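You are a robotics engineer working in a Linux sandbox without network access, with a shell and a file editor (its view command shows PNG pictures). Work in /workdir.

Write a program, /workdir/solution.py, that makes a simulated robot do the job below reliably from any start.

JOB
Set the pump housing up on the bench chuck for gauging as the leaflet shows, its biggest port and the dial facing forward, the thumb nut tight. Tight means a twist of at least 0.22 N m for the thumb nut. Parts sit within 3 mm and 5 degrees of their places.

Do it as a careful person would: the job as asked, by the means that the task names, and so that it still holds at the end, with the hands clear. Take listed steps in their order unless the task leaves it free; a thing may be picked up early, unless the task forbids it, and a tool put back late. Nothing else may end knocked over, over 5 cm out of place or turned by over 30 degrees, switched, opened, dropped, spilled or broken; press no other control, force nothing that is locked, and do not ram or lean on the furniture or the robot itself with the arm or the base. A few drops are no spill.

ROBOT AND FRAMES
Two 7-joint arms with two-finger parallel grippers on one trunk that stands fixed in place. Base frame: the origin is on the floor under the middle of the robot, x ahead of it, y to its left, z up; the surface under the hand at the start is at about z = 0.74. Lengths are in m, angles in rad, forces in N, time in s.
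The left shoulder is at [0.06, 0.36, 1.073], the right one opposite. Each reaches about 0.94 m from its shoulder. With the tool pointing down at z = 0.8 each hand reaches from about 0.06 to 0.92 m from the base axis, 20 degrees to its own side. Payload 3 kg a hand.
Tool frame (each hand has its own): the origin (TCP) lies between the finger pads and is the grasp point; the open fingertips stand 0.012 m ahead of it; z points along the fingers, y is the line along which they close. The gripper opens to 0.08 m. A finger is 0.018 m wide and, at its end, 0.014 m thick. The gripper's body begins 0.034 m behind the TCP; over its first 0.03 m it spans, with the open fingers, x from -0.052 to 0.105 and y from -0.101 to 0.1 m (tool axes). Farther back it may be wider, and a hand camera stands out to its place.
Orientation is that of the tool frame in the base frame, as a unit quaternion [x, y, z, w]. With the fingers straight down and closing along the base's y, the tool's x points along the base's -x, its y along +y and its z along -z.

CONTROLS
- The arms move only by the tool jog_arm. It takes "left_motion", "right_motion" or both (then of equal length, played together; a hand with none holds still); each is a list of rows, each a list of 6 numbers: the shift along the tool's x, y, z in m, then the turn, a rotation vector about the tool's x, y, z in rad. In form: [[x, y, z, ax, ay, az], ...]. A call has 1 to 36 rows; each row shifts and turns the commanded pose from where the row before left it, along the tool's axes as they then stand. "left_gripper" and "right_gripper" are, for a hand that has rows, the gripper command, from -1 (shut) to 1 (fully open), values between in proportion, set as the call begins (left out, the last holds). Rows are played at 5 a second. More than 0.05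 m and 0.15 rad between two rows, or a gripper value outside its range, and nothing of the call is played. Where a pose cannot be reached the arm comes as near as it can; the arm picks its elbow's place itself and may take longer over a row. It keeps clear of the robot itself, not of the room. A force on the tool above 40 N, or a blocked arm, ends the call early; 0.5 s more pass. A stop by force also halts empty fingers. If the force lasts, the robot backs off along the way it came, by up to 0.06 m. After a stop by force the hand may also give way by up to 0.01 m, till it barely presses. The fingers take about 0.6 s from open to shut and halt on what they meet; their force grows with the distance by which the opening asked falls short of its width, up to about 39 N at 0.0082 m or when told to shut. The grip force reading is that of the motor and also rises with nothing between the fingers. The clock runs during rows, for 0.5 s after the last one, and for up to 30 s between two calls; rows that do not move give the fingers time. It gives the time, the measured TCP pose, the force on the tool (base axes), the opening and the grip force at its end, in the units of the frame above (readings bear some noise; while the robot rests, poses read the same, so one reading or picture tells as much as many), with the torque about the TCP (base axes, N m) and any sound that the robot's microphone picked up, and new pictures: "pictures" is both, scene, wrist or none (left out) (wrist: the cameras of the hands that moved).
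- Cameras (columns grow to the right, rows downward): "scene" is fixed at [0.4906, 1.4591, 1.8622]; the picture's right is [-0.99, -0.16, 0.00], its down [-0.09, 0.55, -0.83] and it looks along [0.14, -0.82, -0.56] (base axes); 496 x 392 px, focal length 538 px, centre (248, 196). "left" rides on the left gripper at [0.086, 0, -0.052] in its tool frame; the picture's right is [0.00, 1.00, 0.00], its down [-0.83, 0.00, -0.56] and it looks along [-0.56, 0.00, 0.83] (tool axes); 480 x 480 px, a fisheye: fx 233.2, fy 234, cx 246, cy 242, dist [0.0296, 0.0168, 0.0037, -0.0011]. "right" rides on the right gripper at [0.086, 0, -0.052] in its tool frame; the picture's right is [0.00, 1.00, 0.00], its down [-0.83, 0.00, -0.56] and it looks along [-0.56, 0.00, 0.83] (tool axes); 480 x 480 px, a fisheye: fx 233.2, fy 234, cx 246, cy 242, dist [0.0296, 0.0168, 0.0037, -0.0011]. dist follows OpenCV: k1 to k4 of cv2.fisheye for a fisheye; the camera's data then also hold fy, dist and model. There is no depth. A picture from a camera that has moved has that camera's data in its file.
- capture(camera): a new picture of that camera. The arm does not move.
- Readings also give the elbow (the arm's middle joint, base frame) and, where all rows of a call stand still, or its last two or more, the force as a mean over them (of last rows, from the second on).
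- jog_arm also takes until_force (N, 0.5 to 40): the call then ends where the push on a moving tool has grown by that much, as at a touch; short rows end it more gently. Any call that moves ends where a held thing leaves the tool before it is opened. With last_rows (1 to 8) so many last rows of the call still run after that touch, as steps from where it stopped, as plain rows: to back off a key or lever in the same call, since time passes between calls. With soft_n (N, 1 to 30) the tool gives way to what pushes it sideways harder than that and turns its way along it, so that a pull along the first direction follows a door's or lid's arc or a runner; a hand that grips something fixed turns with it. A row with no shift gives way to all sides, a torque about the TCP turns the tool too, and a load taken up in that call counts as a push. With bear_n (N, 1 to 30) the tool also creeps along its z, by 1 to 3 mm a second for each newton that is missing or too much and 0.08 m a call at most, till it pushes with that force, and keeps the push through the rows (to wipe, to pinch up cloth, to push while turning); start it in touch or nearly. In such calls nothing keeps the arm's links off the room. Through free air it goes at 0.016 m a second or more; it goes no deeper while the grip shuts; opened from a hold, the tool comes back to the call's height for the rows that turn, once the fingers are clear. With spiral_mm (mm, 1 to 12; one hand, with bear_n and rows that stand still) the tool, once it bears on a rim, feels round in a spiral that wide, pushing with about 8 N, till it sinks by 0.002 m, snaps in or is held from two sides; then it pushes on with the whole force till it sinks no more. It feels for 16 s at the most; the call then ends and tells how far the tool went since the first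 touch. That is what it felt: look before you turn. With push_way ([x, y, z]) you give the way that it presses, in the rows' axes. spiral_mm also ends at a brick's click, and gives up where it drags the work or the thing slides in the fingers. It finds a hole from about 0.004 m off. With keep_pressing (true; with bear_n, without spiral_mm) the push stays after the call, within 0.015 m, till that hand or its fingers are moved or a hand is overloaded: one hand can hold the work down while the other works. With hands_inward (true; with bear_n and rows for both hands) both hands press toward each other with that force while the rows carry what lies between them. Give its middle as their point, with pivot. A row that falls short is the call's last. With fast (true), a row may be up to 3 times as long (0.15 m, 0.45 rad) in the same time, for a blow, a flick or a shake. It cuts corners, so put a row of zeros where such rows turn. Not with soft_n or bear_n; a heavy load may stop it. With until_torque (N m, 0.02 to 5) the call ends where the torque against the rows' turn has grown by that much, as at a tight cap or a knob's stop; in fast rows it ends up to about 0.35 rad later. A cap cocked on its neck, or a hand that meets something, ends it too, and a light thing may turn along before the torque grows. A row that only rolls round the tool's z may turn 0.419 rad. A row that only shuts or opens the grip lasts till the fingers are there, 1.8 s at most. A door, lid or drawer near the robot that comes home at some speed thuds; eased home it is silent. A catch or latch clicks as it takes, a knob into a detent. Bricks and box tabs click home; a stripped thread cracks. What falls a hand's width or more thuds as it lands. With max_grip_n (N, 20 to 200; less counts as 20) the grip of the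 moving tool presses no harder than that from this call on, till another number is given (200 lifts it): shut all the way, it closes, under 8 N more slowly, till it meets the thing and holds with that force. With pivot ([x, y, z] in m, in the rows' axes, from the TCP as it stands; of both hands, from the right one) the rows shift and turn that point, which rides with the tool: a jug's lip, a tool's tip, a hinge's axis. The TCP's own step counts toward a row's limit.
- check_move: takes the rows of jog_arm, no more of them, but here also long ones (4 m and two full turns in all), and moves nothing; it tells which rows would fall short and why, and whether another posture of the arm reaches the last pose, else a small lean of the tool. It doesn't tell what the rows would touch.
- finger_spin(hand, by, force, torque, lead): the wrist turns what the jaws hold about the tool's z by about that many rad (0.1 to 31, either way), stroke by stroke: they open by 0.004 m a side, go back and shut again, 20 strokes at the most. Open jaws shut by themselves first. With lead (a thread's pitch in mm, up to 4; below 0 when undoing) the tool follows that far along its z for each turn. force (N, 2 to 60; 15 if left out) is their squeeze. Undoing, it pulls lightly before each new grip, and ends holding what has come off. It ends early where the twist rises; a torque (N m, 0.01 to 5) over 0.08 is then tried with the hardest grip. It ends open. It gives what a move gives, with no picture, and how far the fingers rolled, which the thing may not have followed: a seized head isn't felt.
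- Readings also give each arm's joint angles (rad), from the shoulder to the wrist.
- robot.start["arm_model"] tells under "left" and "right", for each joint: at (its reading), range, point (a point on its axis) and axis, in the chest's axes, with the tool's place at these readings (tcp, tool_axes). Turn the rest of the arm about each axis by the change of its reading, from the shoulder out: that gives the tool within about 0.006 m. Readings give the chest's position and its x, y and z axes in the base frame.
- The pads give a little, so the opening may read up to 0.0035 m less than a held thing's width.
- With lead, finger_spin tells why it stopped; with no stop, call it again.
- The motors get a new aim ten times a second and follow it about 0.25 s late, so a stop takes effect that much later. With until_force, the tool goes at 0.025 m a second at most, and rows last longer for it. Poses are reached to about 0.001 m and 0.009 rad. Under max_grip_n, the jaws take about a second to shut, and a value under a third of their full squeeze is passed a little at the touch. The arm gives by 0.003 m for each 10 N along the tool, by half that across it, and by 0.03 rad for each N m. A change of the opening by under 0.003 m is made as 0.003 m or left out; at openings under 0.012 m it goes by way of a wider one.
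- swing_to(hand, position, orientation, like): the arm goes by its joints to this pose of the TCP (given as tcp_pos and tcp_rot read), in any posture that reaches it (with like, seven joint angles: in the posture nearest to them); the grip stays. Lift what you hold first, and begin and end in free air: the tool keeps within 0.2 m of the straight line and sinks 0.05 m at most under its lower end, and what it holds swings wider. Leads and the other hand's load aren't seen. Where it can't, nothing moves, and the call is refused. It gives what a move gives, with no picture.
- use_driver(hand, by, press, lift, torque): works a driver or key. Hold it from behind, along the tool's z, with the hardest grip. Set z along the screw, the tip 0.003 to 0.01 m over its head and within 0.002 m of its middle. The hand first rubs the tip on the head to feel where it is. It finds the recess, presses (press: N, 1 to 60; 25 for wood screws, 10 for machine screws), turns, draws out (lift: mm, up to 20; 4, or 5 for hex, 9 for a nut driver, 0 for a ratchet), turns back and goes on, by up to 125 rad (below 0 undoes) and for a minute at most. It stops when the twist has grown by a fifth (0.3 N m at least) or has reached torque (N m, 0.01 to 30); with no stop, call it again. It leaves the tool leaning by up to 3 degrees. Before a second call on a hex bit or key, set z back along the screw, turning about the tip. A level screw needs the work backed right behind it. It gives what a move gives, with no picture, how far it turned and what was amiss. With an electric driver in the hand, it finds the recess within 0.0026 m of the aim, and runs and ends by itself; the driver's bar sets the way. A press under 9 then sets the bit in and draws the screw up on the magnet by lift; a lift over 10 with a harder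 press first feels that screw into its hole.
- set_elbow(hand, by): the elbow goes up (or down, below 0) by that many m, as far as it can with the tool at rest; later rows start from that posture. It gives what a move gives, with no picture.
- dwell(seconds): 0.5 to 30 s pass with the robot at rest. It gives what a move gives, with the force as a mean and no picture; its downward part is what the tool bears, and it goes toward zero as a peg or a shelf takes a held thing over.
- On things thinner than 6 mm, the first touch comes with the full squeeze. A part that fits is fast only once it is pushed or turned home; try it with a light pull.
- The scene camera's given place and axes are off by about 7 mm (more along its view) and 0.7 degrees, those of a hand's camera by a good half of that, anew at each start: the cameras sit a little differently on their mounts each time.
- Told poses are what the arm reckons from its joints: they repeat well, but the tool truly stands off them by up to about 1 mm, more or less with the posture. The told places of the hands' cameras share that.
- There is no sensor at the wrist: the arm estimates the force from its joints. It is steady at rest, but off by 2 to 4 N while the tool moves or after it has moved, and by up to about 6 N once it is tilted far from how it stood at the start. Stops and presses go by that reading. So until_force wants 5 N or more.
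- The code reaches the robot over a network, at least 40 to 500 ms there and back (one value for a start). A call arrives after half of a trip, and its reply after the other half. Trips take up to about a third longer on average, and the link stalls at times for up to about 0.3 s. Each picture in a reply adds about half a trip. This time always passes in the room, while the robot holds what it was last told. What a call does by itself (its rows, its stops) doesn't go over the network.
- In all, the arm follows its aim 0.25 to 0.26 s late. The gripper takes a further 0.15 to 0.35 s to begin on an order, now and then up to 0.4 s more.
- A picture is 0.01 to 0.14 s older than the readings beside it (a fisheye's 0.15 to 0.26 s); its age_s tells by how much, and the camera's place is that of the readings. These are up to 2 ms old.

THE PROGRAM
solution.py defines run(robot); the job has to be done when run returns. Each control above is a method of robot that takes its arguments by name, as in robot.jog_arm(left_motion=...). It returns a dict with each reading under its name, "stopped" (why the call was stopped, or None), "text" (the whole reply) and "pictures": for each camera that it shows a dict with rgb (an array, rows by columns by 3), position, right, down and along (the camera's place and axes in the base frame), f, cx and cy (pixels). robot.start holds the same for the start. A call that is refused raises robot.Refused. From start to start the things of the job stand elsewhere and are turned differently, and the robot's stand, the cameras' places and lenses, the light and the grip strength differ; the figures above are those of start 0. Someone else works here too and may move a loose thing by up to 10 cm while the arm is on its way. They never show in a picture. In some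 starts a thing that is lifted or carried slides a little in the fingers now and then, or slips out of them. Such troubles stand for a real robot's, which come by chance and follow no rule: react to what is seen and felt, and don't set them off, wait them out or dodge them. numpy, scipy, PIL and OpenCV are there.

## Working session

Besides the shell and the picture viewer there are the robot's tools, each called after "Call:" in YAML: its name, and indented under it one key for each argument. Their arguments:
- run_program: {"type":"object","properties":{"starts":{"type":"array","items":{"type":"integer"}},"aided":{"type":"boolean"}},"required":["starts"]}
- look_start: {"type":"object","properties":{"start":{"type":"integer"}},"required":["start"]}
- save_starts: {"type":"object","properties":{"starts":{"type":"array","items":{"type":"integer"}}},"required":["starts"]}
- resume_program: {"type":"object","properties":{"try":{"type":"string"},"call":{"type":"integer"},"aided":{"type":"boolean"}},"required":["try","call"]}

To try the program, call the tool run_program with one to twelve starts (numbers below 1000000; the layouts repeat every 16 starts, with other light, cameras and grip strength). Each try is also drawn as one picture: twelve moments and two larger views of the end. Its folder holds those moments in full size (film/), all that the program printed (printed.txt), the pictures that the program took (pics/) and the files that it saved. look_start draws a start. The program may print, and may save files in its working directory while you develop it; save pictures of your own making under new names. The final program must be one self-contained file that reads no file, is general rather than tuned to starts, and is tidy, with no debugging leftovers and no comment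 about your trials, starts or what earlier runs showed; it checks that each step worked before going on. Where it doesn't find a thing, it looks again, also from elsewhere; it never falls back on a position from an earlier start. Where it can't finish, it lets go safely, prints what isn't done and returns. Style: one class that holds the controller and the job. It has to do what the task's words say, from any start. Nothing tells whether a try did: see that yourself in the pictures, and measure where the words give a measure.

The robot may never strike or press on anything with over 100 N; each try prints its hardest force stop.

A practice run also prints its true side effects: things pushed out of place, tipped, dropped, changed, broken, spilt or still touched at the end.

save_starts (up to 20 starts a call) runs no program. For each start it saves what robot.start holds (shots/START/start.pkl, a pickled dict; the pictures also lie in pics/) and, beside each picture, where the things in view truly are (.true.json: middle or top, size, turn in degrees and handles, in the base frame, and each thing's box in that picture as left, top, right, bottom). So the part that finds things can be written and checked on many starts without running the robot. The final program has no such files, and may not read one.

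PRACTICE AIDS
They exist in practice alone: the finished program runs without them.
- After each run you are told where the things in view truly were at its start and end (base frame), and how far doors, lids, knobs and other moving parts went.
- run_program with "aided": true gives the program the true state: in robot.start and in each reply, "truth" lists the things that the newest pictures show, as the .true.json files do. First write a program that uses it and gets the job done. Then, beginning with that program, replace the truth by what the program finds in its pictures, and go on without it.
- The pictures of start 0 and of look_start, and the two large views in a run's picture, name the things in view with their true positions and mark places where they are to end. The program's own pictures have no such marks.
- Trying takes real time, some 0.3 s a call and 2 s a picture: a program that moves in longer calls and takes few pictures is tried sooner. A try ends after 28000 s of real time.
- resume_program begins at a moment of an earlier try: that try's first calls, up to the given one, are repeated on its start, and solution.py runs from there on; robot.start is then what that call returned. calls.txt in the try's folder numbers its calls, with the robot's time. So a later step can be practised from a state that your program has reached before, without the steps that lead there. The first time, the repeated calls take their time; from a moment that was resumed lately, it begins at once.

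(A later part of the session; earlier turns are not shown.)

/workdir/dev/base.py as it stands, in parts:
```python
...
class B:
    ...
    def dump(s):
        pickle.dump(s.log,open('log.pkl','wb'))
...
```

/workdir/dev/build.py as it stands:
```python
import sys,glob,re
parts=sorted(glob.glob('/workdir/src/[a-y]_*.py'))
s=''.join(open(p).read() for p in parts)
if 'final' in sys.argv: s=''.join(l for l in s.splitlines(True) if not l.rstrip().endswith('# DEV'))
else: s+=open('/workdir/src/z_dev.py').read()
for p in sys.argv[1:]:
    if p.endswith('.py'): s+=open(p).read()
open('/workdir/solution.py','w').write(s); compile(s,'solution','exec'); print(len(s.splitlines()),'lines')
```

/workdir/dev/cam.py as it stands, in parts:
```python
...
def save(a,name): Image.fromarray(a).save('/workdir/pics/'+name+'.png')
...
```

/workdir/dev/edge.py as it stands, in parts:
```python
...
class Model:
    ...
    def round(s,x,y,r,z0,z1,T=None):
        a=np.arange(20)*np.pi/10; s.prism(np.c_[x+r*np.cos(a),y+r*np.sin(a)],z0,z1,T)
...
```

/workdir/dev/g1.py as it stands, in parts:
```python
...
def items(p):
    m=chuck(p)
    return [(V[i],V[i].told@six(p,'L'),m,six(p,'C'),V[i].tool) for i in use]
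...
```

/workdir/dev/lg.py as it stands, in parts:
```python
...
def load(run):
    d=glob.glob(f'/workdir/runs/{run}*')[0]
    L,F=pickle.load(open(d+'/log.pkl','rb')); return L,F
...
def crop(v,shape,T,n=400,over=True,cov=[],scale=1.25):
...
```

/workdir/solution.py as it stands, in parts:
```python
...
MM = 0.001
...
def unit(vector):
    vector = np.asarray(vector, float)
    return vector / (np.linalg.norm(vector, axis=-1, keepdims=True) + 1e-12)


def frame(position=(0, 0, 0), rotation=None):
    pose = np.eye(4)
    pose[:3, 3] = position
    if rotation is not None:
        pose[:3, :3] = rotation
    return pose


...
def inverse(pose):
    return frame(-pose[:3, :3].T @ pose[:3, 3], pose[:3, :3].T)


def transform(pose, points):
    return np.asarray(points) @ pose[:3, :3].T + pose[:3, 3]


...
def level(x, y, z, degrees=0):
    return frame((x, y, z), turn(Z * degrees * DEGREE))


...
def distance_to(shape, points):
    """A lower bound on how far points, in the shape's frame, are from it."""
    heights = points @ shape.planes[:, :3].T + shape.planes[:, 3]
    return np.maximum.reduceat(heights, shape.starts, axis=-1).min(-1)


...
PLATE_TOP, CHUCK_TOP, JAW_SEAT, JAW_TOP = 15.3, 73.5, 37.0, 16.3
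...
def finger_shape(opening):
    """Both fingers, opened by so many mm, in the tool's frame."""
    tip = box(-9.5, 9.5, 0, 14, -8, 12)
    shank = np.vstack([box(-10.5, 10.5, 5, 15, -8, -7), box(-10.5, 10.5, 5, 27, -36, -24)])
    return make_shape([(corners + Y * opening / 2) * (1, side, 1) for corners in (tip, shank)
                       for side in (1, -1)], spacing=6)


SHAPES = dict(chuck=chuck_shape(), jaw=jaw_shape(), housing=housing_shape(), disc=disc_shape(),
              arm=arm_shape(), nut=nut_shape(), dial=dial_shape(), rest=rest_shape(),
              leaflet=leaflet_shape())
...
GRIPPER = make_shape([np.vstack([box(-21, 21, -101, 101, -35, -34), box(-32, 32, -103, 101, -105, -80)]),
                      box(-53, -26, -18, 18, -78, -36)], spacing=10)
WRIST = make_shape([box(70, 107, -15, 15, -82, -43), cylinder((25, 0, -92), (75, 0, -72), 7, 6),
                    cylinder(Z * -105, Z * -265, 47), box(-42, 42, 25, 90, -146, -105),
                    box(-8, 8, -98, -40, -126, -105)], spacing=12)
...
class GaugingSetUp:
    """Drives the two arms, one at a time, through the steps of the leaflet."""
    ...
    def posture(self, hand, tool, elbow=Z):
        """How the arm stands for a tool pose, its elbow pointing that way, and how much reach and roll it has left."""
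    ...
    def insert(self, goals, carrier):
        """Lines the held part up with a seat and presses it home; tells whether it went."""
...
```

```bash
cd /workdir; cat src/d_grasps.py; sed -n 1,148p src/b_models.py
```

```text
# ---------------------------------------------------------------- ways to hold and to lay the parts

ALL_ROUND = range(-180, 180, 5)
# For each way that a part can lie, the direction in its own frame that then points up.
UPS = dict(jaw=[Z, X, Y, -Y, (0.3, 0, -0.95)], disc=[Z, X, (0.9, 0, -0.43)], arm=[Z, Y, X, -X],
           nut=[Z, X, (0.9, 0, 0.43), -Z], dial=[Z, -X, X, (0, 0.96, 0.29), (0, -0.96, 0.29)],
           rest=[Z], leaflet=[Z], chuck=[Z],
           housing=[Z, -Z, *(unit(polar(1, angle, rise)) for angle, rise in (
               (-144, 0.13), (-49, 0.06), (130, 0.04), (111, 0.42), (40, -0.04), (9, 0.48), (-95, 0), (-34, 0.39),
               (0, 0), (171, 0), (75, 0.14)))])
ROUND = ('disc', 'nut')


def lying(kind, up, height, turns):
    """The poses, one for each turn, of a part that lies over the origin with this side up."""
    shape = SHAPES[kind]
    rotation = axes_along(up, Y if abs(up[1]) < 0.5 else X).T
    offset = -(rotation @ shape.centre) * (1, 1, 0) - Z * (shape.skin @ rotation[2]).min()
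    if up[2] == 1:
        offset = Z * (REST_TOP + DIAL_OVER_SEAT) * MM * (kind == 'dial')
    return [level(0, 0, height, degrees) @ frame(offset, rotation) for degrees in turns]


def uprightness(kind, pose):
    """1 for a part that stands upright, 0 for one on its side and -1 for one upside down.
    The gauge arm gets from its edge onto its face by way of its end, which counts as a half."""
    return round(pose[2, 2]) + 0.5 * (kind == 'arm') * abs(round(pose[2, 0]))


def tips_home(kind, up):
    """Whether a part that is let go somewhat tilted still comes to lie with this side up."""
    return kind in ROUND or (kind == 'jaw' and up[0] == 0)


def settled(kind, pose, height):
    """The pose into which a part tips when it is let go on the bench."""
    pose, up = max(product(lookalikes(kind, pose), UPS[kind]), key=lambda pair: pair[0][2, :3] @ unit(pair[1]))
    rotation = turn(swing(pose[:3, :3] @ unit(up), Z)) @ pose[:3, :3]
    place = transform(pose, SHAPES[kind].centre) - rotation @ SHAPES[kind].centre
    return frame((*place[:2], lying(kind, up, height, [0])[0][2, 3]), rotation)


def lookalikes(kind, pose):
    """The poses that differ from this one only by the turn of a round part about its axis."""
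    return [pose @ level(0, 0, 0, degrees) for degrees in range(0, 360, 15 if kind in ROUND else 360)]


def pinches(point, closing, width, leans, backs=(0,), toward=-Z, cost=0.0, room=7):
    """Tool poses, in a part's frame, that close across a point along an axis. The fingers lean
    about that axis, stand back from the point and open by room to each side; all in mm."""
    grasps = []
    for lean in leans:
        along = turn(closing * lean * DEGREE) @ toward
        for back in backs:
            for side in (1, -1):
                pose = frame((np.array(point) - back * along) * MM, axes_along(along, side * closing))
                grasps.append(SimpleNamespace(pose=pose, width=width, opening=min(80, round(width + 2 * room)),
                                              cost=cost + 0.03 * (back - backs[0]), hull=transform(pose, HAND_HULL)))
    return grasps


def fitting_grasps():
    """The grasps with which parts are put on their seats."""
    grasps = {kind: [] for kind in ('jaw', 'housing', 'disc', 'arm', 'nut', 'dial')}
    for x, cost in ((5, 0), (-6, 0.4), (15, 0.4)):
        for room, extra in ((7, 0), (3.5, 0.3)):
            grasps['jaw'] += pinches((x, 0, 11), Y, 20.6, range(-60, 61, 10), (3.5, 6.5), cost=cost + extra, room=room)
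    for angle, cost in ((45, 0), (55, 0.05), (-35, 0), (-45, 0.05), (-10, 0.1), (125, 0.2)):
        grasps['housing'] += pinches(polar(42, angle, 78), polar(1, angle, 0), 11.5, range(-20, 21, 10),
                                     cost=cost, room=5.5)
    grasps['disc'] += pinches(Z * 60, Y, 23.1, range(-40, 41, 10))
    grasps['nut'] += pinches(Z * 21, Y, 33, (0,))
    for x, cost in ((35, 0), (50, 0.2), (22, 0.2), (70, 0.5), (90, 0.8)):
        grasps['arm'] += pinches((x, 0, 11), Y, 25.8, range(-30, 31, 10), (3.5, 6.5), cost=cost)
    for tilt in (0, -15, 15, -30, 30):
        roll = turn(X * tilt * DEGREE)
        grasps['dial'] += pinches((0, 0, 0), roll @ Y, 56, range(-80, 81, 10), (0, 4, 8), roll @ -Z, abs(tilt) / 60)
    grasps['dial'] += pinches((0, 0, 0), X, 23, range(-70, 71, 10), (3,), cost=0.8)
    return grasps


def turning_grasps():
    """Further grasps, with which parts are only turned over or moved to a free place."""
    grasps = {kind: [] for kind in GRASPS}
    for x in (-8, 6, 18):
        grasps['jaw'] += pinches((x, 0, 8), Y, 20.6, ALL_ROUND[::2], (6, 10), room=4)
        grasps['jaw'] += pinches((min(x, 8), 0, 8), Z, JAW_TOP, ALL_ROUND[::2], (4, 9), toward=X, room=4)
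        for askew in (turn(X * degrees * DEGREE) for degrees in (-10, 10)):
            grasps['jaw'] += pinches((x, 0, 8), askew @ Y, 22, range(-30, 31, 10), (10,), askew @ -Z, 0.5, 4)
    grasps['jaw'] += pinches((6.9, 0, 8), X, 49.8, ALL_ROUND, (5, 8, 11), cost=0.3, room=5)
    for angle in range(0, 360, 10):
        grasps['housing'] += pinches(polar(42, angle, 80), polar(1, angle, 0), 11.5, range(-50, 51, 10), room=5.5)
    for angle in FEET:
        grasps['housing'] += pinches(polar(50, angle, 10), polar(1, angle + 90, 0), 25.3, range(-70, 71, 10), (0, 3), Z)
    for z in (58, 40):
        grasps['disc'] += pinches(Z * z, Y, 23.1, range(-130, 131, 10), (0, 5))
    for z in (20.5, 15):
        grasps['nut'] += pinches(Z * z, Y, 33, ALL_ROUND, (1, 4, 7), room=5)
    grasps['nut'] += pinches(Z * 14, Z, 28.1, range(-45, 46, 5), (1, 4), -X, 0.3, 5)
    for degrees in (-24, -12, 0, 12, 24):
        askew = turn(X * degrees * DEGREE)
        grasps['nut'] += pinches(Z * 20.5, askew @ Y, 33, ALL_ROUND[::2], (7,) if degrees else (11,), askew @ -Z, 2, 4)
    askew = turn(Y * -25 * DEGREE)
    grasps['nut'] += pinches(Z * 14, askew @ Z, 32, range(-60, 61, 10), (1, 5, 9), askew @ -X, 2, 6)
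    for angle, toward in product(range(0, 180, 15), (X, -X)):
        across = turn(X * angle * DEGREE) @ Y
        grasps['dial'] += pinches((0, 0, 0), across, 55, range(-45, 46, 15), (5, 10), toward, room=5)
    grasps['dial'] += pinches((0, 0, 0), X, 23, ALL_ROUND[::2], (3, 10), cost=0.3)
    for x in (-5, 22, 48, 74, 101):
        grasps['arm'] += pinches((x, 0, 7), Y, 25.8, ALL_ROUND[::2], (3, 7.5, 10), room=5)
        grasps['arm'] += pinches((x, 0, 7), Z, ARM_TOP, ALL_ROUND[::2], (3, 8, 13), toward=X, room=5)
    return grasps


def workable(grasps):
    """Only the grasps in which the open hand comes on without touching the part."""
    def clear(shape, grasp):
        fingers = transform(grasp.pose, finger_shape(grasp.opening).skin)
        return (distance_to(GRIPPER, transform(inverse(grasp.pose), shape.skin)).min() > 3 * MM
                and all(distance_to(shape, fingers - back * MM * grasp.pose[:3, 2]).min() > MM for back in (0, 12)))

    return {kind: [grasp for grasp in options if clear(SHAPES[kind], grasp)] for kind, options in grasps.items()}


GRASPS = workable(fitting_grasps())
ALL_GRASPS = {kind: GRASPS[kind] + more for kind, more in workable(turning_grasps()).items()}


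# ---------------------------------------------------------------- the things of the job and the hand (mm, degrees)

PLATE_TOP, CHUCK_TOP, JAW_SEAT, JAW_TOP = 15.3, 73.5, 37.0, 16.3
POST_Y, POST_SHOULDER = -97.0, 225.5
HOUSING_FLOOR, HOUSING_TOP = 34.0, 88.0
ARM_TOP, ARM_REACH = 14.1, 97.0
REST_TOP, DIAL_OVER_SEAT, NUT_THREAD = 50.0, 34.3, 7.5
SLOTS = (-60, 60, 180)
FEET = (-124.2, -14.4, 97.4)
FACING = axes_along(X, Y)


def chuck_shape():
    """The chuck with its plate and post; the origin lies on the bench under its middle."""
    plate = rectangle(-83.7, 83.7, -129.4, 89.0)
    square = rectangle(-6, 6, POST_Y - 6, POST_Y + 6)
    post = [np.array([0, POST_Y, POST_SHOULDER + z]) for z in (-POST_SHOULDER, -40, -4, 0, 15, 26, 29)]
    solids = [prism(plate, 0, PLATE_TOP), cylinder((0, 0, 0), Z * 28.8, 74.2, 20),
              cylinder((0, 0, 0), Z * CHUCK_TOP, 53.4, 20), cylinder(post[0], post[3], 12.9),
              cylinder(post[0], post[0] + Z * 30, 18), cylinder(post[3], post[6], 3.9, 8),
              prism(square, POST_SHOULDER, POST_SHOULDER + 11.4)]
    edges = [outline(plate, PLATE_TOP, (12,) * 4), ring(Z * 28.8, 74.2, 36), ring(Z * CHUCK_TOP, 53.4, 40),
             rod(post[1], post[2], 12.9, 6), ring(post[3], 12.8, 24), rod(post[4], post[5], 3.95, 5),
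             ring(post[6], 3.0, 8), outline(square, POST_SHOULDER, (3,) * 4, trim=0.25)]
    edges += [ring((x, y, 16.9), 7.83, 10, -1) for x in (-70, 70) for y in (-115, 75)]
    for slot in SLOTS:
        edges.append(outline(rectangle(12.15, 52, -10.65, 10.65, slot), CHUCK_TOP, (12, 0, 12, 8), -1))
        edges.append(ring(polar(-41, slot, CHUCK_TOP), 5.05, 8))
        solids += [cylinder(polar(radius, slot, CHUCK_TOP), polar(radius, slot, CHUCK_TOP + 10), 3.2, 6)
                   for radius in (JAW_SEAT - 9, JAW_SEAT + 9)]
    return make_shape(solids, edges, ['grey'], 12)


def jaw_shape():
    """A top jaw; the origin lies under it between the holes and x points to the nose."""
    body = [(-18, -10.3), (25.85, -10.3), (31.8, 0), (25.85, 10.3), (-18, 10.3)]
    nose = [polar(-17.4, angle, 0)[:2] + (JAW_SEAT, 0) for angle in range(-30, 31, 15)]
    nose += [(28.5, -2.5), (28.5, 2.5)]
    edges = [outline(body, z, (10, 3, 3, 10, 6)) for z in (0, JAW_TOP)]
    edges += [line((*corner, 0), (*corner, JAW_TOP), 3, trim=0.25) for corner in body]
    edges += [ring((x, 0, z), 3.7, 14, -1) for x in (-9, 9) for z in (0, JAW_TOP)]
    edges += [outline(nose, 28.2, (2,) * 7, trim=0.25)]
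    edges += [line((*nose[k], JAW_TOP), (*nose[k], 28.2), 3, trim=0.25) for k in (0, 4)]
    return make_shape([prism(body, 0, JAW_TOP), prism(nose, JAW_TOP, 28.2)], edges, ['grey'], 5)


def housing_shape():
    """The pump housing; the origin lies under its bore and the biggest port faces -x."""
    holes = (-164.5, -132.5, -67.5, 22.6, 107.5)
    top = Z * HOUSING_TOP
    solids = [np.vstack([prism(rectangle(36.9, 45.3, -12, 12, angle), 46, HOUSING_TOP),
                         prism(rectangle(36.9, 40.2, -10.7, 10.7, angle), 12, 13)]) for angle in range(0, 360, 30)]
    solids += [cylinder((0, 0, 0), Z * 12, 29.1), cylinder(Z * 12, Z * HOUSING_FLOOR, 41),
               prism(rectangle(44, 59, -14, 14, 85), 45, 78), prism(rectangle(44, 53, -11, 11, 127), 42, 76)]
    edges = [ring(top, 36.8, 48), ring(Z * HOUSING_FLOOR, 18.8, 16), ring(Z * HOUSING_FLOOR, 36.2, 20),
             ring(Z * 0, 29.1, 24), ring(Z * 0, 18.8, 20), ring(Z * 12, 41.9, 24), rod(Z * 52, Z * 84, 47.5, 3)]
    for angle, following in zip(holes, holes[1:] + (holes[0] + 360,)):
        edges.append(ring(polar(44.5, angle, HOUSING_TOP), 1.95, 10, -1))
        edges.append(ring(polar(44.5, angle, HOUSING_TOP), 6.0, 5, span=(angle - 45, angle + 45)))
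        if following - angle > 40:
            edges.append(ring(top, 47.15, int(following - angle) // 7, span=(angle + 13, following - 13)))
    for angle in FEET:
        foot = polar(47.25, angle, 0)
        solids.append(cylinder(foot, foot + Z * 35, 12.65, 8))
        edges += [ring(foot, 12.65, 12), ring(foot, 3.85, 8, -1), rod(foot + Z * 4, foot + Z * 31, 12.65, 3)]
    for angle, z, out, radius in ((179.6, 55.2, 63.1, 18.2), (-100.4, 59.8, 63.3, 16.5), (-9.8, 50.8, 59.4, 11.5),
                                  (-150.2, 39.8, 59.4, 10.9), (172.1, 22, 52.5, 8.4), (151, 75.2, 57.4, 7.1)):
        mouth, outward = polar(out, angle, z), polar(1, angle, 0)
        solids.append(cylinder(polar(42, angle, z), mouth, radius, 8))
        edges.append(ring(mouth, radius, int(radius), axes=axes_along(outward, Z)))
        if radius > 15:
            edges += [ring(mouth, 10.9, 8, axes=axes_along(outward, Z)),
                      rod(mouth - 9 * outward, mouth - 2 * outward, radius, 2)]
    return make_shape(solids, edges, ['grey'], 10)


def disc_shape():
    return make_shape([cylinder((0, 0, 0), Z * 17.2, 36.1, 20), cylinder((0, 0, 0), Z * 69.5, 11.75)],
                      [ring(Z * 17.2, 36.15, 40), ring(Z * 1.7, 36.1, 32), rod(Z * 6, Z * 14, 36.15, 3),
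                       ring(Z * 18.3, 11.85, 16), ring(Z * 69.5, 11.6, 16), rod(Z * 23, Z * 66, 11.8, 10)], ['red'])


def arm_shape():
    """The gauge arm; the origin lies under the square hole and x points to the round one."""
    bar = rectangle(-14.9, 111.4, -12.9, 12.9)
    edges = [outline(bar, z, (20, 5, 20, 5), trim=0.1) for z in (0, ARM_TOP)]
    for z in (0, ARM_TOP):
        edges += [outline(rectangle(-7.55, 7.55, -7.55, 7.55), z, (8,) * 4, 1), ring((ARM_REACH, 0, z), 4.0, 12)]
    edges += [line((*corner, 0), (*corner, ARM_TOP), 2, trim=0.3) for corner in bar]
    return make_shape([prism(bar, 0, ARM_TOP)], edges, ['blue'])


def nut_shape():
    return make_shape([cylinder(Z * 12.9, Z * 28.1, 16.4, 16), cylinder((0, 0, 0), Z * 13, 10.3)],
                      [ring(Z * 28.1, 4.45, 12), ring(Z * 28.1, 16.4, 36), ring(Z * 12.9, 16.4, 24),
                       rod(Z * 15, Z * 26, 16.8, 4), ring(Z * 0, 10.3, 20), ring(Z * 0, 4.4, 10),
                       ring(Z * 12.8, 10.4, 14), rod(Z * 2, Z * 11, 10.3, 3)], ['black', 'yellow'], 5)


def dial_shape(stem_only=False):
    """The dial gauge; the origin lies on the stem's axis in the middle and the face looks along -x."""
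    solids = [np.vstack([cylinder(X * -12.1, X * -5.5, 26, 20), cylinder(X * -11.2, X * -5.5, 27.8, 20)]),
              np.vstack([cylinder(X * -5.5, X * 9, 27, 20), cylinder(X * -5.5, X * 10.9, 25, 20)]),
              cylinder(Z * -53.6, Z * 34.4, 3.8, 8), cylinder(Z * -DIAL_OVER_SEAT, Z * -20, 7.3, 8),
              cylinder(Z * -79, Z * -20, 1.9, 6)]
    edges = [ring(X * x, radius, count, dark, axes=FACING) for x, radius, count, dark in (
        (-12.1, 25.27, 48, 1), (-11.2, 28.4, 30, -1), (-5.4, 27.1, 30, 0), (9, 27.05, 24, 0), (10.9, 25.05, 30, 0))]
    edges += [rod(X * -2, X * 7, 27.05, 2), ring(Z * 34.4, 3.95, 8), ring(Z * -DIAL_OVER_SEAT, 7.4, 8)]
    stem = [rod(Z * -36, Z * -52, 3.9, 6), rod(Z * -57, Z * -76, 2, 6)]
    return make_shape(solids, stem if stem_only else edges + stem, ['grey'], 6)


def rest_shape():
    block = rectangle(-30, 30, -35, 35)
    edges = [outline(block, z, (8,) * 4) for z in (0, REST_TOP)]
    edges += [line((*corner, 0), (*corner, REST_TOP), 5) for corner in block]
    return make_shape([prism(block, 0, REST_TOP)], edges, ['yellow'], 10)


def leaflet_shape():
    """The leaflet's stand; the origin lies under the middle of its front edge."""
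    face = [(0, -210, 0), (0, 210, 0), (140, 210, 262), (140, -210, 262)]
    edges = [line(face[k], face[(k + 1) % 4], count, trim=0.04) for k, count in enumerate((40, 20, 20, 20))]
    return make_shape([np.array(face + [(200, -210, 0), (200, 210, 0)], float)], edges, ['grey'], 40)


@lru_cache(maxsize=None)
def finger_shape(opening):
    """Both fingers, opened by so many mm, in the tool's frame."""
    tip = box(-9.5, 9.5, 0, 14, -8, 12)
    shank = np.vstack([box(-10.5, 10.5, 5, 15, -8, -7), box(-10.5, 10.5, 5, 27, -36, -24)])
    return make_shape([(corners + Y * opening / 2) * (1, side, 1) for corners in (tip, shank)
                       for side in (1, -1)], spacing=6)


SHAPES = dict(chuck=chuck_shape(), jaw=jaw_shape(), housing=housing_shape(), disc=disc_shape(),
              arm=arm_shape(), nut=nut_shape(), dial=dial_shape(), rest=rest_shape(),
              leaflet=leaflet_shape())
STEM = dial_shape(stem_only=True)
GRIPPER = make_shape([np.vstack([box(-21, 21, -101, 101, -35, -34), box(-32, 32, -103, 101, -105, -80)]),
                      box(-53, -26, -18, 18, -78, -36)], spacing=10)
WRIST = make_shape([box(70, 107, -15, 15, -82, -43), cylinder((25, 0, -92), (75, 0, -72), 7, 6),
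                    cylinder(Z * -105, Z * -265, 47), box(-42, 42, 25, 90, -146, -105),
                    box(-8, 8, -98, -40, -126, -105)], spacing=12)
HAND_POINTS = np.vstack([GRIPPER.skin, WRIST.skin])
HAND_HULL = np.vstack([HAND_POINTS[ConvexHull(HAND_POINTS).vertices], box(-9.5, 9.5, -14, 14, -8, 12) * MM])
```

```bash
cd /workdir/dev; cat mkres.py; cat > t40.py <<'E'
import sys; sys.path.insert(0,'/workdir')
import os; os.chdir('/tmp')
from solution import *
import pickle
start=pickle.load(open('/workdir/shots/0/start.pkl','rb'))
class R: pass
r=R(); r.start=start
j=GaugingSetUp(r)
chuck=level(0.76,0.0195,0.7395,0); hous=chuck@level(0,0,(CHUCK_TOP+JAW_TOP)*MM)
disc=level(0.630,-0.090,0.7395,0); dial=level(.8235,-.1655,.8243,13.6); rest=level(.8239,-.1664,.7393,13.6)
obs=dict(chuck=chuck,housing=hous,disc=disc,dial=dial,rest=rest)
R_=Rotation.from_quat([-0.375, 0.91, -0.068, -0.161]).as_matrix()
for z in (0.8833,0.856,0.85,0.842):
  T=frame((0.6404,-0.0793,z),R_)
  print('z',z)
  for k,p in obs.items():
    for nm,pts in (('grip',GRIPPER.skin),('wrist',WRIST.skin),('fing',finger_shape(37).skin)):
        d=distance_to(SHAPES[k],transform(inverse(p),transform(T,pts)))
        if d.min()<0.035: print('  ',k,nm,round(d.min()*1e3,1),(pts[d.argmin()]*1e3).round(),transform(T,pts[d.argmin()]).round(3))
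  po=j.posture('right',T,np.array([0.3199, -0.2642, 1.246])-j.shoulder['right'])
  bulge=po.wrist+0.07*unit(np.cross(po.forearm,T[:3,2]))
  print('  wrist',po.wrist.round(3),'forearm',po.forearm.round(2),'bulge',bulge.round(3),min(np.linalg.norm(transform(p,SHAPES[k].skin)-bulge,axis=1).min() for k,p in obs.items()))
print(R_)
E
OMP_NUM_THREADS=1 python3 t40.py
```

```text
# builds solution.py that goes on from the state of an earlier try:  mkres.py RUN view 'python statements'
import base64,zlib,os
from st2 import *
run=sys.argv[1]; k=int(sys.argv[2]); job=state(run,k); L,F=load(run)
if len(sys.argv)>3: exec(sys.argv[3])
start=pickle.load(open('/workdir/shots/%d/start.pkl'%(int(run.split('start')[1])%16),'rb'))
keep={key:start[key] for key in ('arm_model','chest position','left_joint angles','right_joint angles')}
datum={}
for e in L[14:]:
    datum[e['hand']]=[P for kk,P in e['things'] if kk=='chuck'][0]
for h in HANDS: datum.setdefault(h,job.the('chuck').pose)
S=dict(keep=keep,mount={e['hand']:e['mount'] for e in L},tone={e['hand']:e['tone'] for e in L},datum=datum,outline=job.outline,bench=job.bench,hand=job.hand,
  things=[(t.pose,t.found,t.fallen,t.seated) for t in job.things],tight=job.the('nut').seated)
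print([(t.kind,t.found,t.seated) for t in job.things if not t.found or t.seated])
open('x_res.py','w').write('''
def _resume(robot):
    import base64, zlib
    S = _pickle.loads(zlib.decompress(base64.b64decode(%r)))
    now = dict(robot.start); robot.start = {**now, **S['keep']}
    job = GaugingSetUp(robot); job.state = now
    job.mount, job.bench_tone, job.datum, job.outline, job.bench, job.hand, job.nut_tight = (S[k] for k in 'mount tone datum outline bench hand tight'.split())
    for t, s in zip(job.things, S['things']): t.pose, t.found, t.fallen, t.seated = s
    job.get_bearings = lambda: None
    job.work()
_run = _resume
'''%base64.b64encode(zlib.compress(pickle.dumps(S))).decode())
os.system('python3 build.py x_res.py '+' '.join(sys.argv[4:]))
z 0.8833
   chuck grip 13.0 [ -26.  -79. -105.] [ 0.74 -0.09  0.97]
   chuck wrist 23.2 [  -7.  -82. -126.] [ 0.73 -0.1   1.  ]
   housing grip 28.3 [-53.  18. -36.] [ 0.67 -0.02  0.9 ]
  wrist [ 0.62 -0.08  1.11] forearm [ 0.68  0.48 -0.56] bulge [ 0.58 -0.02  1.1 ] 0.21457313319323704
z 0.856
   chuck grip 13.0 [ -26.  -79. -105.] [ 0.74 -0.09  0.95]
   chuck wrist 20.8 [  -7.  -82. -126.] [ 0.73 -0.1   0.97]
   housing grip 21.2 [-53.  18. -57.] [ 0.68 -0.02  0.89]
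   housing wrist 25.9 [ -46.   -9. -105.] [ 0.7  -0.03  0.94]
   disc fing 32.4 [-10.  32.  12.] [ 0.62 -0.05  0.84]
  wrist [ 0.62 -0.08  1.08] forearm [ 0.66  0.46 -0.6 ] bulge [ 0.58 -0.02  1.08] 0.20188423778972212
z 0.85
   chuck grip 13.0 [ -26.  -79. -105.] [ 0.74 -0.09  0.94]
   chuck wrist 20.8 [  -7.  -82. -126.] [ 0.73 -0.1   0.97]
   housing grip 19.8 [-53.  18. -68.] [ 0.68 -0.01  0.9 ]
   housing wrist 23.3 [ -46.   -7. -111.] [ 0.7  -0.03  0.94]
   disc fing 26.4 [-10.  32.  12.] [ 0.62 -0.05  0.83]
  wrist [ 0.62 -0.08  1.07] forearm [ 0.65  0.45 -0.6 ] bulge [ 0.58 -0.02  1.07] 0.19949045972307541
z 0.842
   chuck grip 13.0 [ -26.  -79. -105.] [ 0.74 -0.09  0.93]
   chuck wrist 20.8 [  -7.  -82. -126.] [ 0.73 -0.1   0.96]
   housing grip 17.6 [-53.  18. -68.] [ 0.68 -0.01  0.89]
   housing wrist 23.3 [ -46.   -7. -111.] [ 0.7  -0.03  0.93]
   disc fing 18.4 [-10.  18.  12.] [ 0.63 -0.06  0.83]
  wrist [ 0.62 -0.08  1.07] forearm [ 0.65  0.45 -0.61] bulge [ 0.58 -0.02  1.06] 0.19653936398613472
[[-0.67 -0.7  -0.24]
 [-0.66  0.71 -0.24]
 [ 0.34 -0.   -0.94]]
```

```bash
cd /workdir; sed -n 120,130p runs/051_start266/calls.txt | cut -c1-200; cat > solution.py <<'E'
import numpy as np
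from PIL import Image
from scipy.spatial.transform import Rotation
def run(robot):
    s=robot.start
    R=Rotation.from_quat(s['right_tcp_rot']).as_matrix()
    down=R.T@np.array([0,0,-1.0])
    r=robot.dwell(seconds=1); f0=np.array(r['right_ft_force']); t0=np.array(r['right_torque']); print(r['right_tcp_pos'],f0,t0)
    r=robot.jog_arm(right_motion=[[*(down*0.004),0,0,0]]*11,until_force=12)
    print(r['stopped'],r['right_tcp_pos'])
    for k in range(3):
        r=robot.dwell(seconds=1); f=np.array(r['right_ft_force'])-f0; t=np.array(r['right_torque'])-t0
        print(r['right_tcp_pos'],f,t,'tool f',(R.T@f).round(1),'tool t',(R.T@t).round(2))
        if k==0:
            r=robot.capture(camera='scene'); Image.fromarray(r['pictures']['scene']['rgb']).resize((1488,1176),Image.BICUBIC).save('sc.png')
            r=robot.capture(camera='left'); Image.fromarray(r['pictures']['left']['rgb']).resize((1440,1440),Image.BICUBIC).save('lf.png')
        if k<2: r=robot.jog_arm(right_motion=[[*(down*0.002),0,0,0]]*1)
    robot.jog_arm(right_motion=[[*(-down*0.02),0,0,0]]*2)
E
```

```text
120 266.4 s jog_arm
121 268.5 s jog_arm
122 268.7 s capture
123 273.5 s jog_arm
124 273.7 s capture
125 278.4 s jog_arm
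126 281.3 s jog_arm
127 281.5 s capture
128 283.1 s jog_arm
129 293.8 s jog_arm
130 294.0 s capture
```

Call:
resume_program:
  try: "051_start266"
  call: 127

```text
start 266: the program ran to its end; ended at 296 s after 10 calls; force stops 1, the hardest at 40 N; side effects: none; picture: runs/052_start266/film.png
truly, at the start (base frame, m): top jaw middle [0.574, 0.099, 0.754], turned -63.0 degrees; top jaw middle [0.663, 0.255, 0.754], turned -99.0 degrees; top jaw middle [0.695, 0.183, 0.754], turned -65.0 degrees; pump housing middle [0.841, 0.376, 0.784], turned -70.0 degrees; setting disc middle [0.623, -0.096, 0.775], turned -76.0 degrees; gauge arm middle [0.725, -0.266, 0.747], turned -88.0 degrees; dial gauge middle [0.823, -0.165, 0.802], turned -76.0 degrees; thumb nut middle [0.651, -0.252, 0.754], turned -98.0 degrees; gauge rest middle [0.824, -0.165, 0.765], turned -76.0 degrees
truly, at the end (base frame, m): top jaw middle [0.73, 0.02, 0.827], turned -180.0 degrees; top jaw middle [0.775, 0.046, 0.827], turned 60.0 degrees; top jaw middle [0.775, -0.006, 0.827], turned -61.0 degrees; pump housing middle [0.757, 0.019, 0.874], turned -102.0 degrees; setting disc middle [0.629, -0.09, 0.775], turned -71.0 degrees; gauge arm middle [0.725, -0.266, 0.747], turned -88.0 degrees; dial gauge middle [0.823, -0.165, 0.802], turned -76.0 degrees; thumb nut middle [0.651, -0.252, 0.754], turned -98.0 degrees; gauge rest middle [0.824, -0.165, 0.765], turned -76.0 degrees
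[0.6406, -0.0789, 0.8834] [-1.2  0.4  2.6] [-0.08 -0.17  0.11]
stopped in row 9 (right hand): the force on the tool passed its limit at 40 N (the readings are from after the stop); the commanded pose is now the measured one [0.6411, -0.0786, 0.8555]
[0.641, -0.0787, 0.8554] [-0.3  1.1 -0.3] [ 0.01 -0.04  0.01] tool f [-0.6  1.   0.1] tool t [ 0.02 -0.04 -0.  ]
[0.6408, -0.0787, 0.8531] [-1.8 -0.3 -2.1] [ 0.13 -0.14 -0.07] tool f [0.7 1.1 2.5] tool t [-0.02 -0.19  0.07]
[0.6408, -0.0785, 0.8513] [-0.8 -1.1 -0.1] [ 0.25 -0.03 -0.04] tool f [ 1.2 -0.2  0.6] tool t [-0.16 -0.2  -0.02]
```

```bash
cd /workdir/runs/052_start266; ls; python3 -c "
from PIL import Image
im=Image.open('sc.png'); print(im.size); im.crop((250,250,950,950)).resize((1050,1050),Image.BICUBIC).save('/tmp/c.png')"
```

```text
calls.txt
film
film.png
lf.png
pics
printed.txt
sc.png
solution.py
(1488, 1176)
```

View /tmp/c.png

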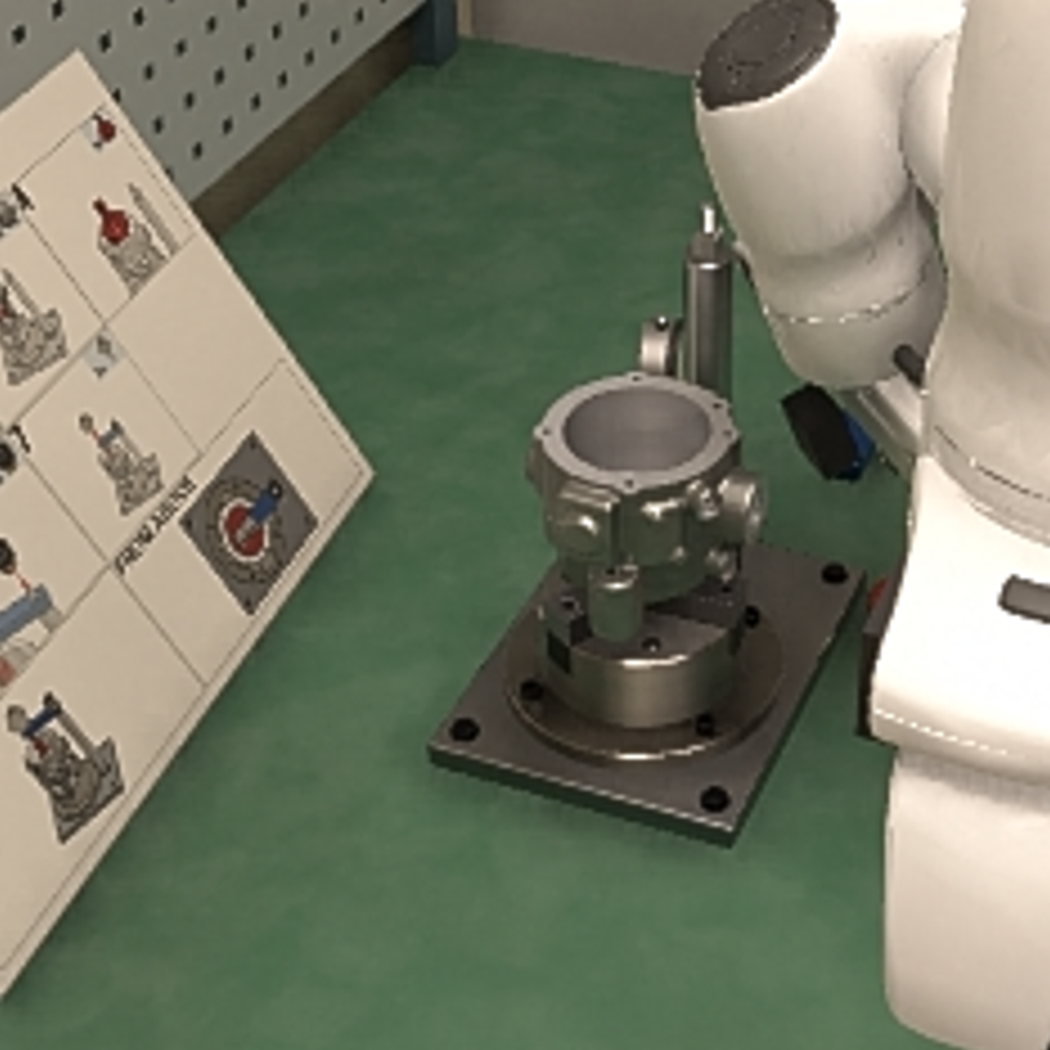

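```bash
cd /workdir/runs/052_start266; python3 -c "
from PIL import Image
im=Image.open('lf.png'); im.resize((960,960)).save('/tmp/c.png')"; ls film; cat printed.txt
```

```text
00_0s.png
01_20s.png
02_31s.png
03_56s.png
04_73s.png
05_111s.png
06_137s.png
07_158s.png
08_190s.png
09_223s.png
10_257s.png
11_296s.png
[0.6406, -0.0789, 0.8834] [-1.2  0.4  2.6] [-0.08 -0.17  0.11]
stopped in row 9 (right hand): the force on the tool passed its limit at 40 N (the readings are from after the stop); the commanded pose is now the measured one [0.6411, -0.0786, 0.8555]
[0.641, -0.0787, 0.8554] [-0.3  1.1 -0.3] [ 0.01 -0.04  0.01] tool f [-0.6  1.   0.1] tool t [ 0.02 -0.04 -0.  ]
[0.6408, -0.0787, 0.8531] [-1.8 -0.3 -2.1] [ 0.13 -0.14 -0.07] tool f [0.7 1.1 2.5] tool t [-0.02 -0.19  0.07]
[0.6408, -0.0785, 0.8513] [-0.8 -1.1 -0.1] [ 0.25 -0.03 -0.04] tool f [ 1.2 -0.2  0.6] tool t [-0.16 -0.2  -0.02]
```

View /tmp/c.png

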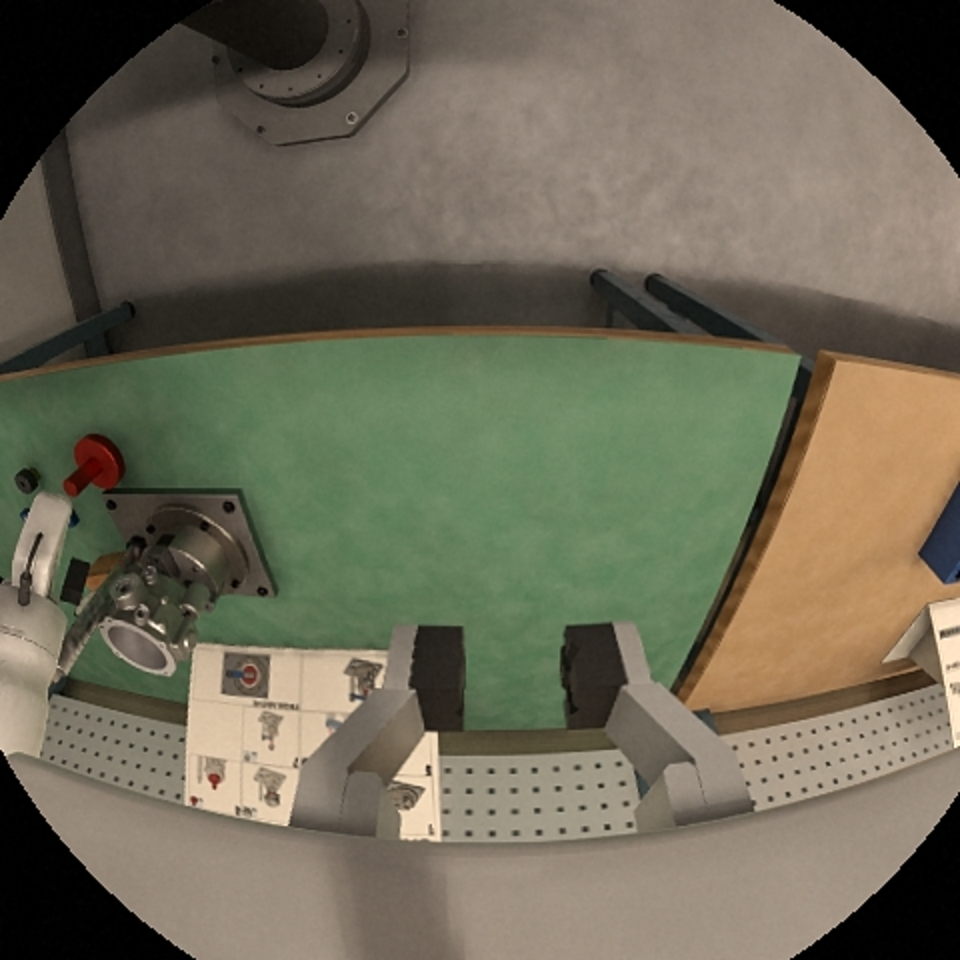

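```bash
cd /workdir; cat > solution.py <<'E'
import numpy as np, pickle
from scipy.spatial.transform import Rotation
def run(robot):
    out=[]
    robot.jog_arm(left_motion=[[0,0.04,0,0,0,0]]*5)
    for k,turn in enumerate((0,np.pi/2,np.pi/2,-1.5*np.pi)):
        n=int(abs(turn)/0.4)+1
        r=robot.jog_arm(left_motion=[[0,0,0,0,0,turn/n]]*n+[[0]*6]*2)
        p=robot.capture(camera='scene')['pictures']['scene']
        out.append((r['left_tcp_pos'],r['left_tcp_rot'],p)); print(r['left_tcp_pos'],r['left_tcp_rot'],r['stopped'])
    pickle.dump(out,open('w.pkl','wb'))
E
```

```text
(no output)
```

Call:
resume_program:
  try: "051_start266"
  call: 127

```text
start 266: the program ran to its end; ended at 295 s after 9 calls; force stops 0; side effects: none; picture: runs/053_start266/film.png
truly, at the start (base frame, m): top jaw middle [0.574, 0.099, 0.754], turned -63.0 degrees; top jaw middle [0.663, 0.255, 0.754], turned -99.0 degrees; top jaw middle [0.695, 0.183, 0.754], turned -65.0 degrees; pump housing middle [0.841, 0.376, 0.784], turned -70.0 degrees; setting disc middle [0.623, -0.096, 0.775], turned -76.0 degrees; gauge arm middle [0.725, -0.266, 0.747], turned -88.0 degrees; dial gauge middle [0.823, -0.165, 0.802], turned -76.0 degrees; thumb nut middle [0.651, -0.252, 0.754], turned -98.0 degrees; gauge rest middle [0.824, -0.165, 0.765], turned -76.0 degrees
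truly, at the end (base frame, m): top jaw middle [0.73, 0.02, 0.827], turned -180.0 degrees; top jaw middle [0.775, 0.046, 0.827], turned 60.0 degrees; top jaw middle [0.775, -0.006, 0.827], turned -61.0 degrees; pump housing middle [0.757, 0.019, 0.874], turned -102.0 degrees; setting disc middle [0.629, -0.09, 0.775], turned -71.0 degrees; gauge arm middle [0.725, -0.266, 0.747], turned -88.0 degrees; dial gauge middle [0.823, -0.165, 0.802], turned -76.0 degrees; thumb nut middle [0.651, -0.252, 0.754], turned -98.0 degrees; gauge rest middle [0.824, -0.165, 0.765], turned -76.0 degrees
[0.4758, 0.5977, 1.1005] [-0.003, 1.0, 0.003, 0.003] None
[0.476, 0.5975, 1.1005] [0.705, 0.709, 0.004, 0.002] None
[0.4765, 0.5974, 1.1003] [1.0, 0.003, 0.002, -0.003] None
[0.4762, 0.5973, 1.0998] [0.71, -0.705, -0.001, -0.004] None
```

```bash
cd /workdir/dev; python3 build.py; cat > t41.py <<'E'
import sys; sys.path.insert(0,'/workdir')
import os; os.chdir('/tmp')
from solution import *
import pickle
from PIL import Image, ImageDraw
out=pickle.load(open('/workdir/runs/053_start266/w.pkl','rb'))
S=4; W=Image.new('RGB',(4*420,2*520))
for k,(p,q,pic) in enumerate(out):
    T=frame(p,Rotation.from_quat(q).as_matrix())
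    def pr(P):
        d=P-np.array(pic['position']); z=d@pic['along']
        return np.stack([pic['cx']+pic['f']*(d@pic['right'])/z,pic['cy']+pic['f']*(d@pic['down'])/z],-1)
    c=pr(transform(T,np.array([0,0,-0.12])))
    box_=(int(c[0]-70),int(c[1]-90),int(c[0]+70),int(c[1]+83))
    im=Image.fromarray(pic['rgb']).crop(box_).resize((420,519),Image.BICUBIC); W.paste(im,(420*k,0))
    d=ImageDraw.Draw(im)
    for pts,col in ((GRIPPER.skin,'blue'),(WRIST.skin,'red')):
        for u,v in (pr(transform(T,pts))-box_[:2]+0.5)*3: d.ellipse((u-1,v-1,u+1,v+1),fill=col)
    W.paste(im,(420*k,520))
W.save('/tmp/c.png')
E
OMP_NUM_THREADS=1 python3 t41.py
```

```text
1864 lines
```

View /tmp/c.png

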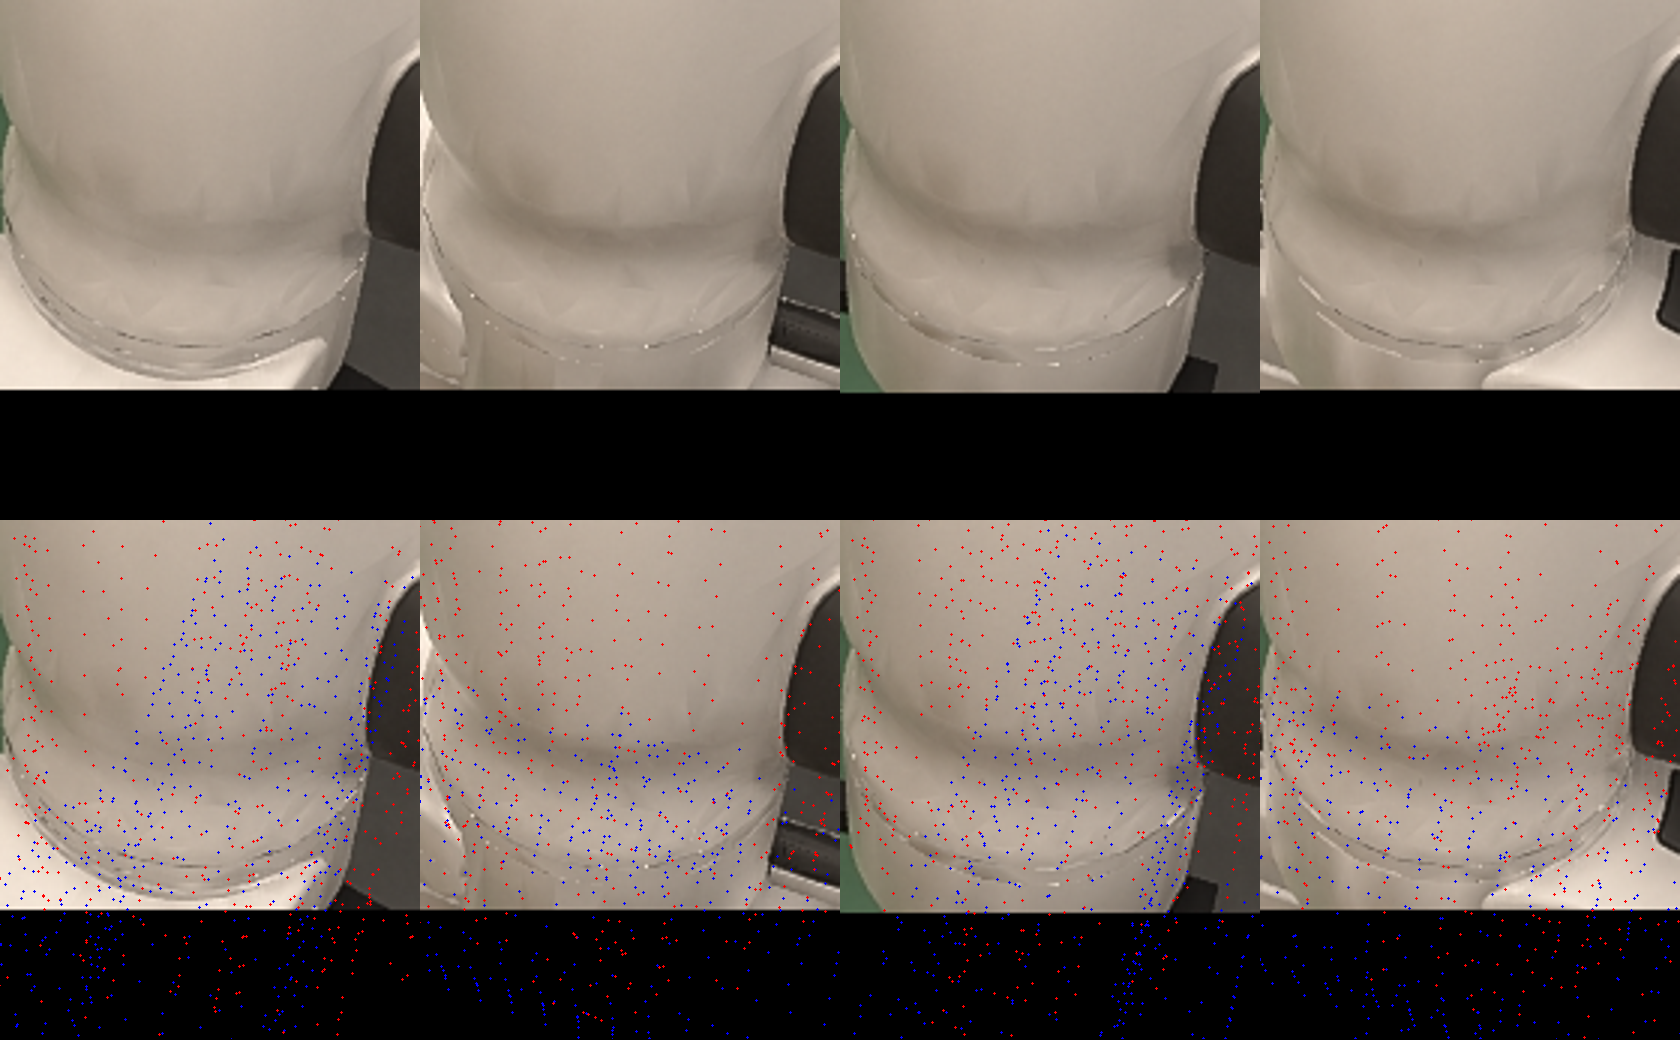

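```bash
cd /workdir; cat > solution.py <<'E'
import numpy as np, pickle
from scipy.spatial.transform import Rotation
def run(robot):
    out=[]
    R=Rotation.from_quat(robot.start['right_tcp_rot']).as_matrix()
    robot.jog_arm(right_motion=[[*(R.T@[-0.015,0,0.025]),0,0,0]]*8)
    robot.swing_to(hand='left',position=[0.2,0.6,1.0],orientation=[0,1,0,0])
    robot.swing_to(hand='right',position=[0.52,0.0,1.08],orientation=[0,1,0,0])
    for k,turn in enumerate((0,-np.pi/2,-np.pi/2,1.5*np.pi)):
        n=int(abs(turn)/0.4)+1
        r=robot.jog_arm(right_motion=[[0,0,0,0,0,turn/n]]*n+[[0]*6]*2)
        p=robot.capture(camera='scene')['pictures']['scene']
        out.append((r['right_tcp_pos'],r['right_tcp_rot'],p)); print(r['right_tcp_pos'],r['right_tcp_rot'],r['stopped'])
    robot.swing_to(hand='right',position=[0.48,-0.45,1.1],orientation=[0,1,0,0])
    robot.swing_to(hand='left',position=[0.52,0.0,1.08],orientation=[0,1,0,0])
    for k,turn in enumerate((0,np.pi/2,np.pi/2,-1.5*np.pi)):
        n=int(abs(turn)/0.4)+1
        r=robot.jog_arm(left_motion=[[0,0,0,0,0,turn/n]]*n+[[0]*6]*2)
        p=robot.capture(camera='scene')['pictures']['scene']
        out.append((r['left_tcp_pos'],r['left_tcp_rot'],p)); print(r['left_tcp_pos'],r['left_tcp_rot'],r['stopped'])
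    pickle.dump(out,open('w.pkl','wb'))
E
```

```text
(no output)
```

Call:
resume_program:
  try: "051_start266"
  call: 127

```text
start 266: the program ran to its end; ended at 319 s after 21 calls; force stops 0; side effects: none; picture: runs/054_start266/film.png
truly, at the start (base frame, m): top jaw middle [0.574, 0.099, 0.754], turned -63.0 degrees; top jaw middle [0.663, 0.255, 0.754], turned -99.0 degrees; top jaw middle [0.695, 0.183, 0.754], turned -65.0 degrees; pump housing middle [0.841, 0.376, 0.784], turned -70.0 degrees; setting disc middle [0.623, -0.096, 0.775], turned -76.0 degrees; gauge arm middle [0.725, -0.266, 0.747], turned -88.0 degrees; dial gauge middle [0.823, -0.165, 0.802], turned -76.0 degrees; thumb nut middle [0.651, -0.252, 0.754], turned -98.0 degrees; gauge rest middle [0.824, -0.165, 0.765], turned -76.0 degrees
truly, at the end (base frame, m): top jaw middle [0.73, 0.02, 0.827], turned -180.0 degrees; top jaw middle [0.775, 0.046, 0.827], turned 60.0 degrees; top jaw middle [0.775, -0.006, 0.827], turned -61.0 degrees; pump housing middle [0.757, 0.019, 0.874], turned -102.0 degrees; setting disc middle [0.629, -0.09, 0.775], turned -71.0 degrees; gauge arm middle [0.725, -0.266, 0.747], turned -88.0 degrees; dial gauge middle [0.823, -0.165, 0.802], turned -76.0 degrees; thumb nut middle [0.651, -0.252, 0.754], turned -98.0 degrees
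[0.5204, -0.0, 1.0803] [0.0, 1.0, 0.0, 0.0] None
[0.5202, 0.0003, 1.0803] [0.707, -0.707, 0.001, 0.002] None
[0.5203, 0.0001, 1.0804] [1.0, 0.001, -0.001, -0.002] None
[0.5199, -0.0002, 1.0802] [0.708, 0.706, -0.001, -0.001] None
[0.5196, -0.0006, 1.0796] [-0.003, 1.0, 0.002, 0.0] None
[0.5199, -0.0004, 1.0799] [0.706, 0.708, 0.001, -0.001] None
[0.5197, -0.0003, 1.08] [1.0, 0.002, 0.002, 0.0] None
[0.5202, 0.0003, 1.0794] [0.708, -0.706, 0.0, -0.001] None
```

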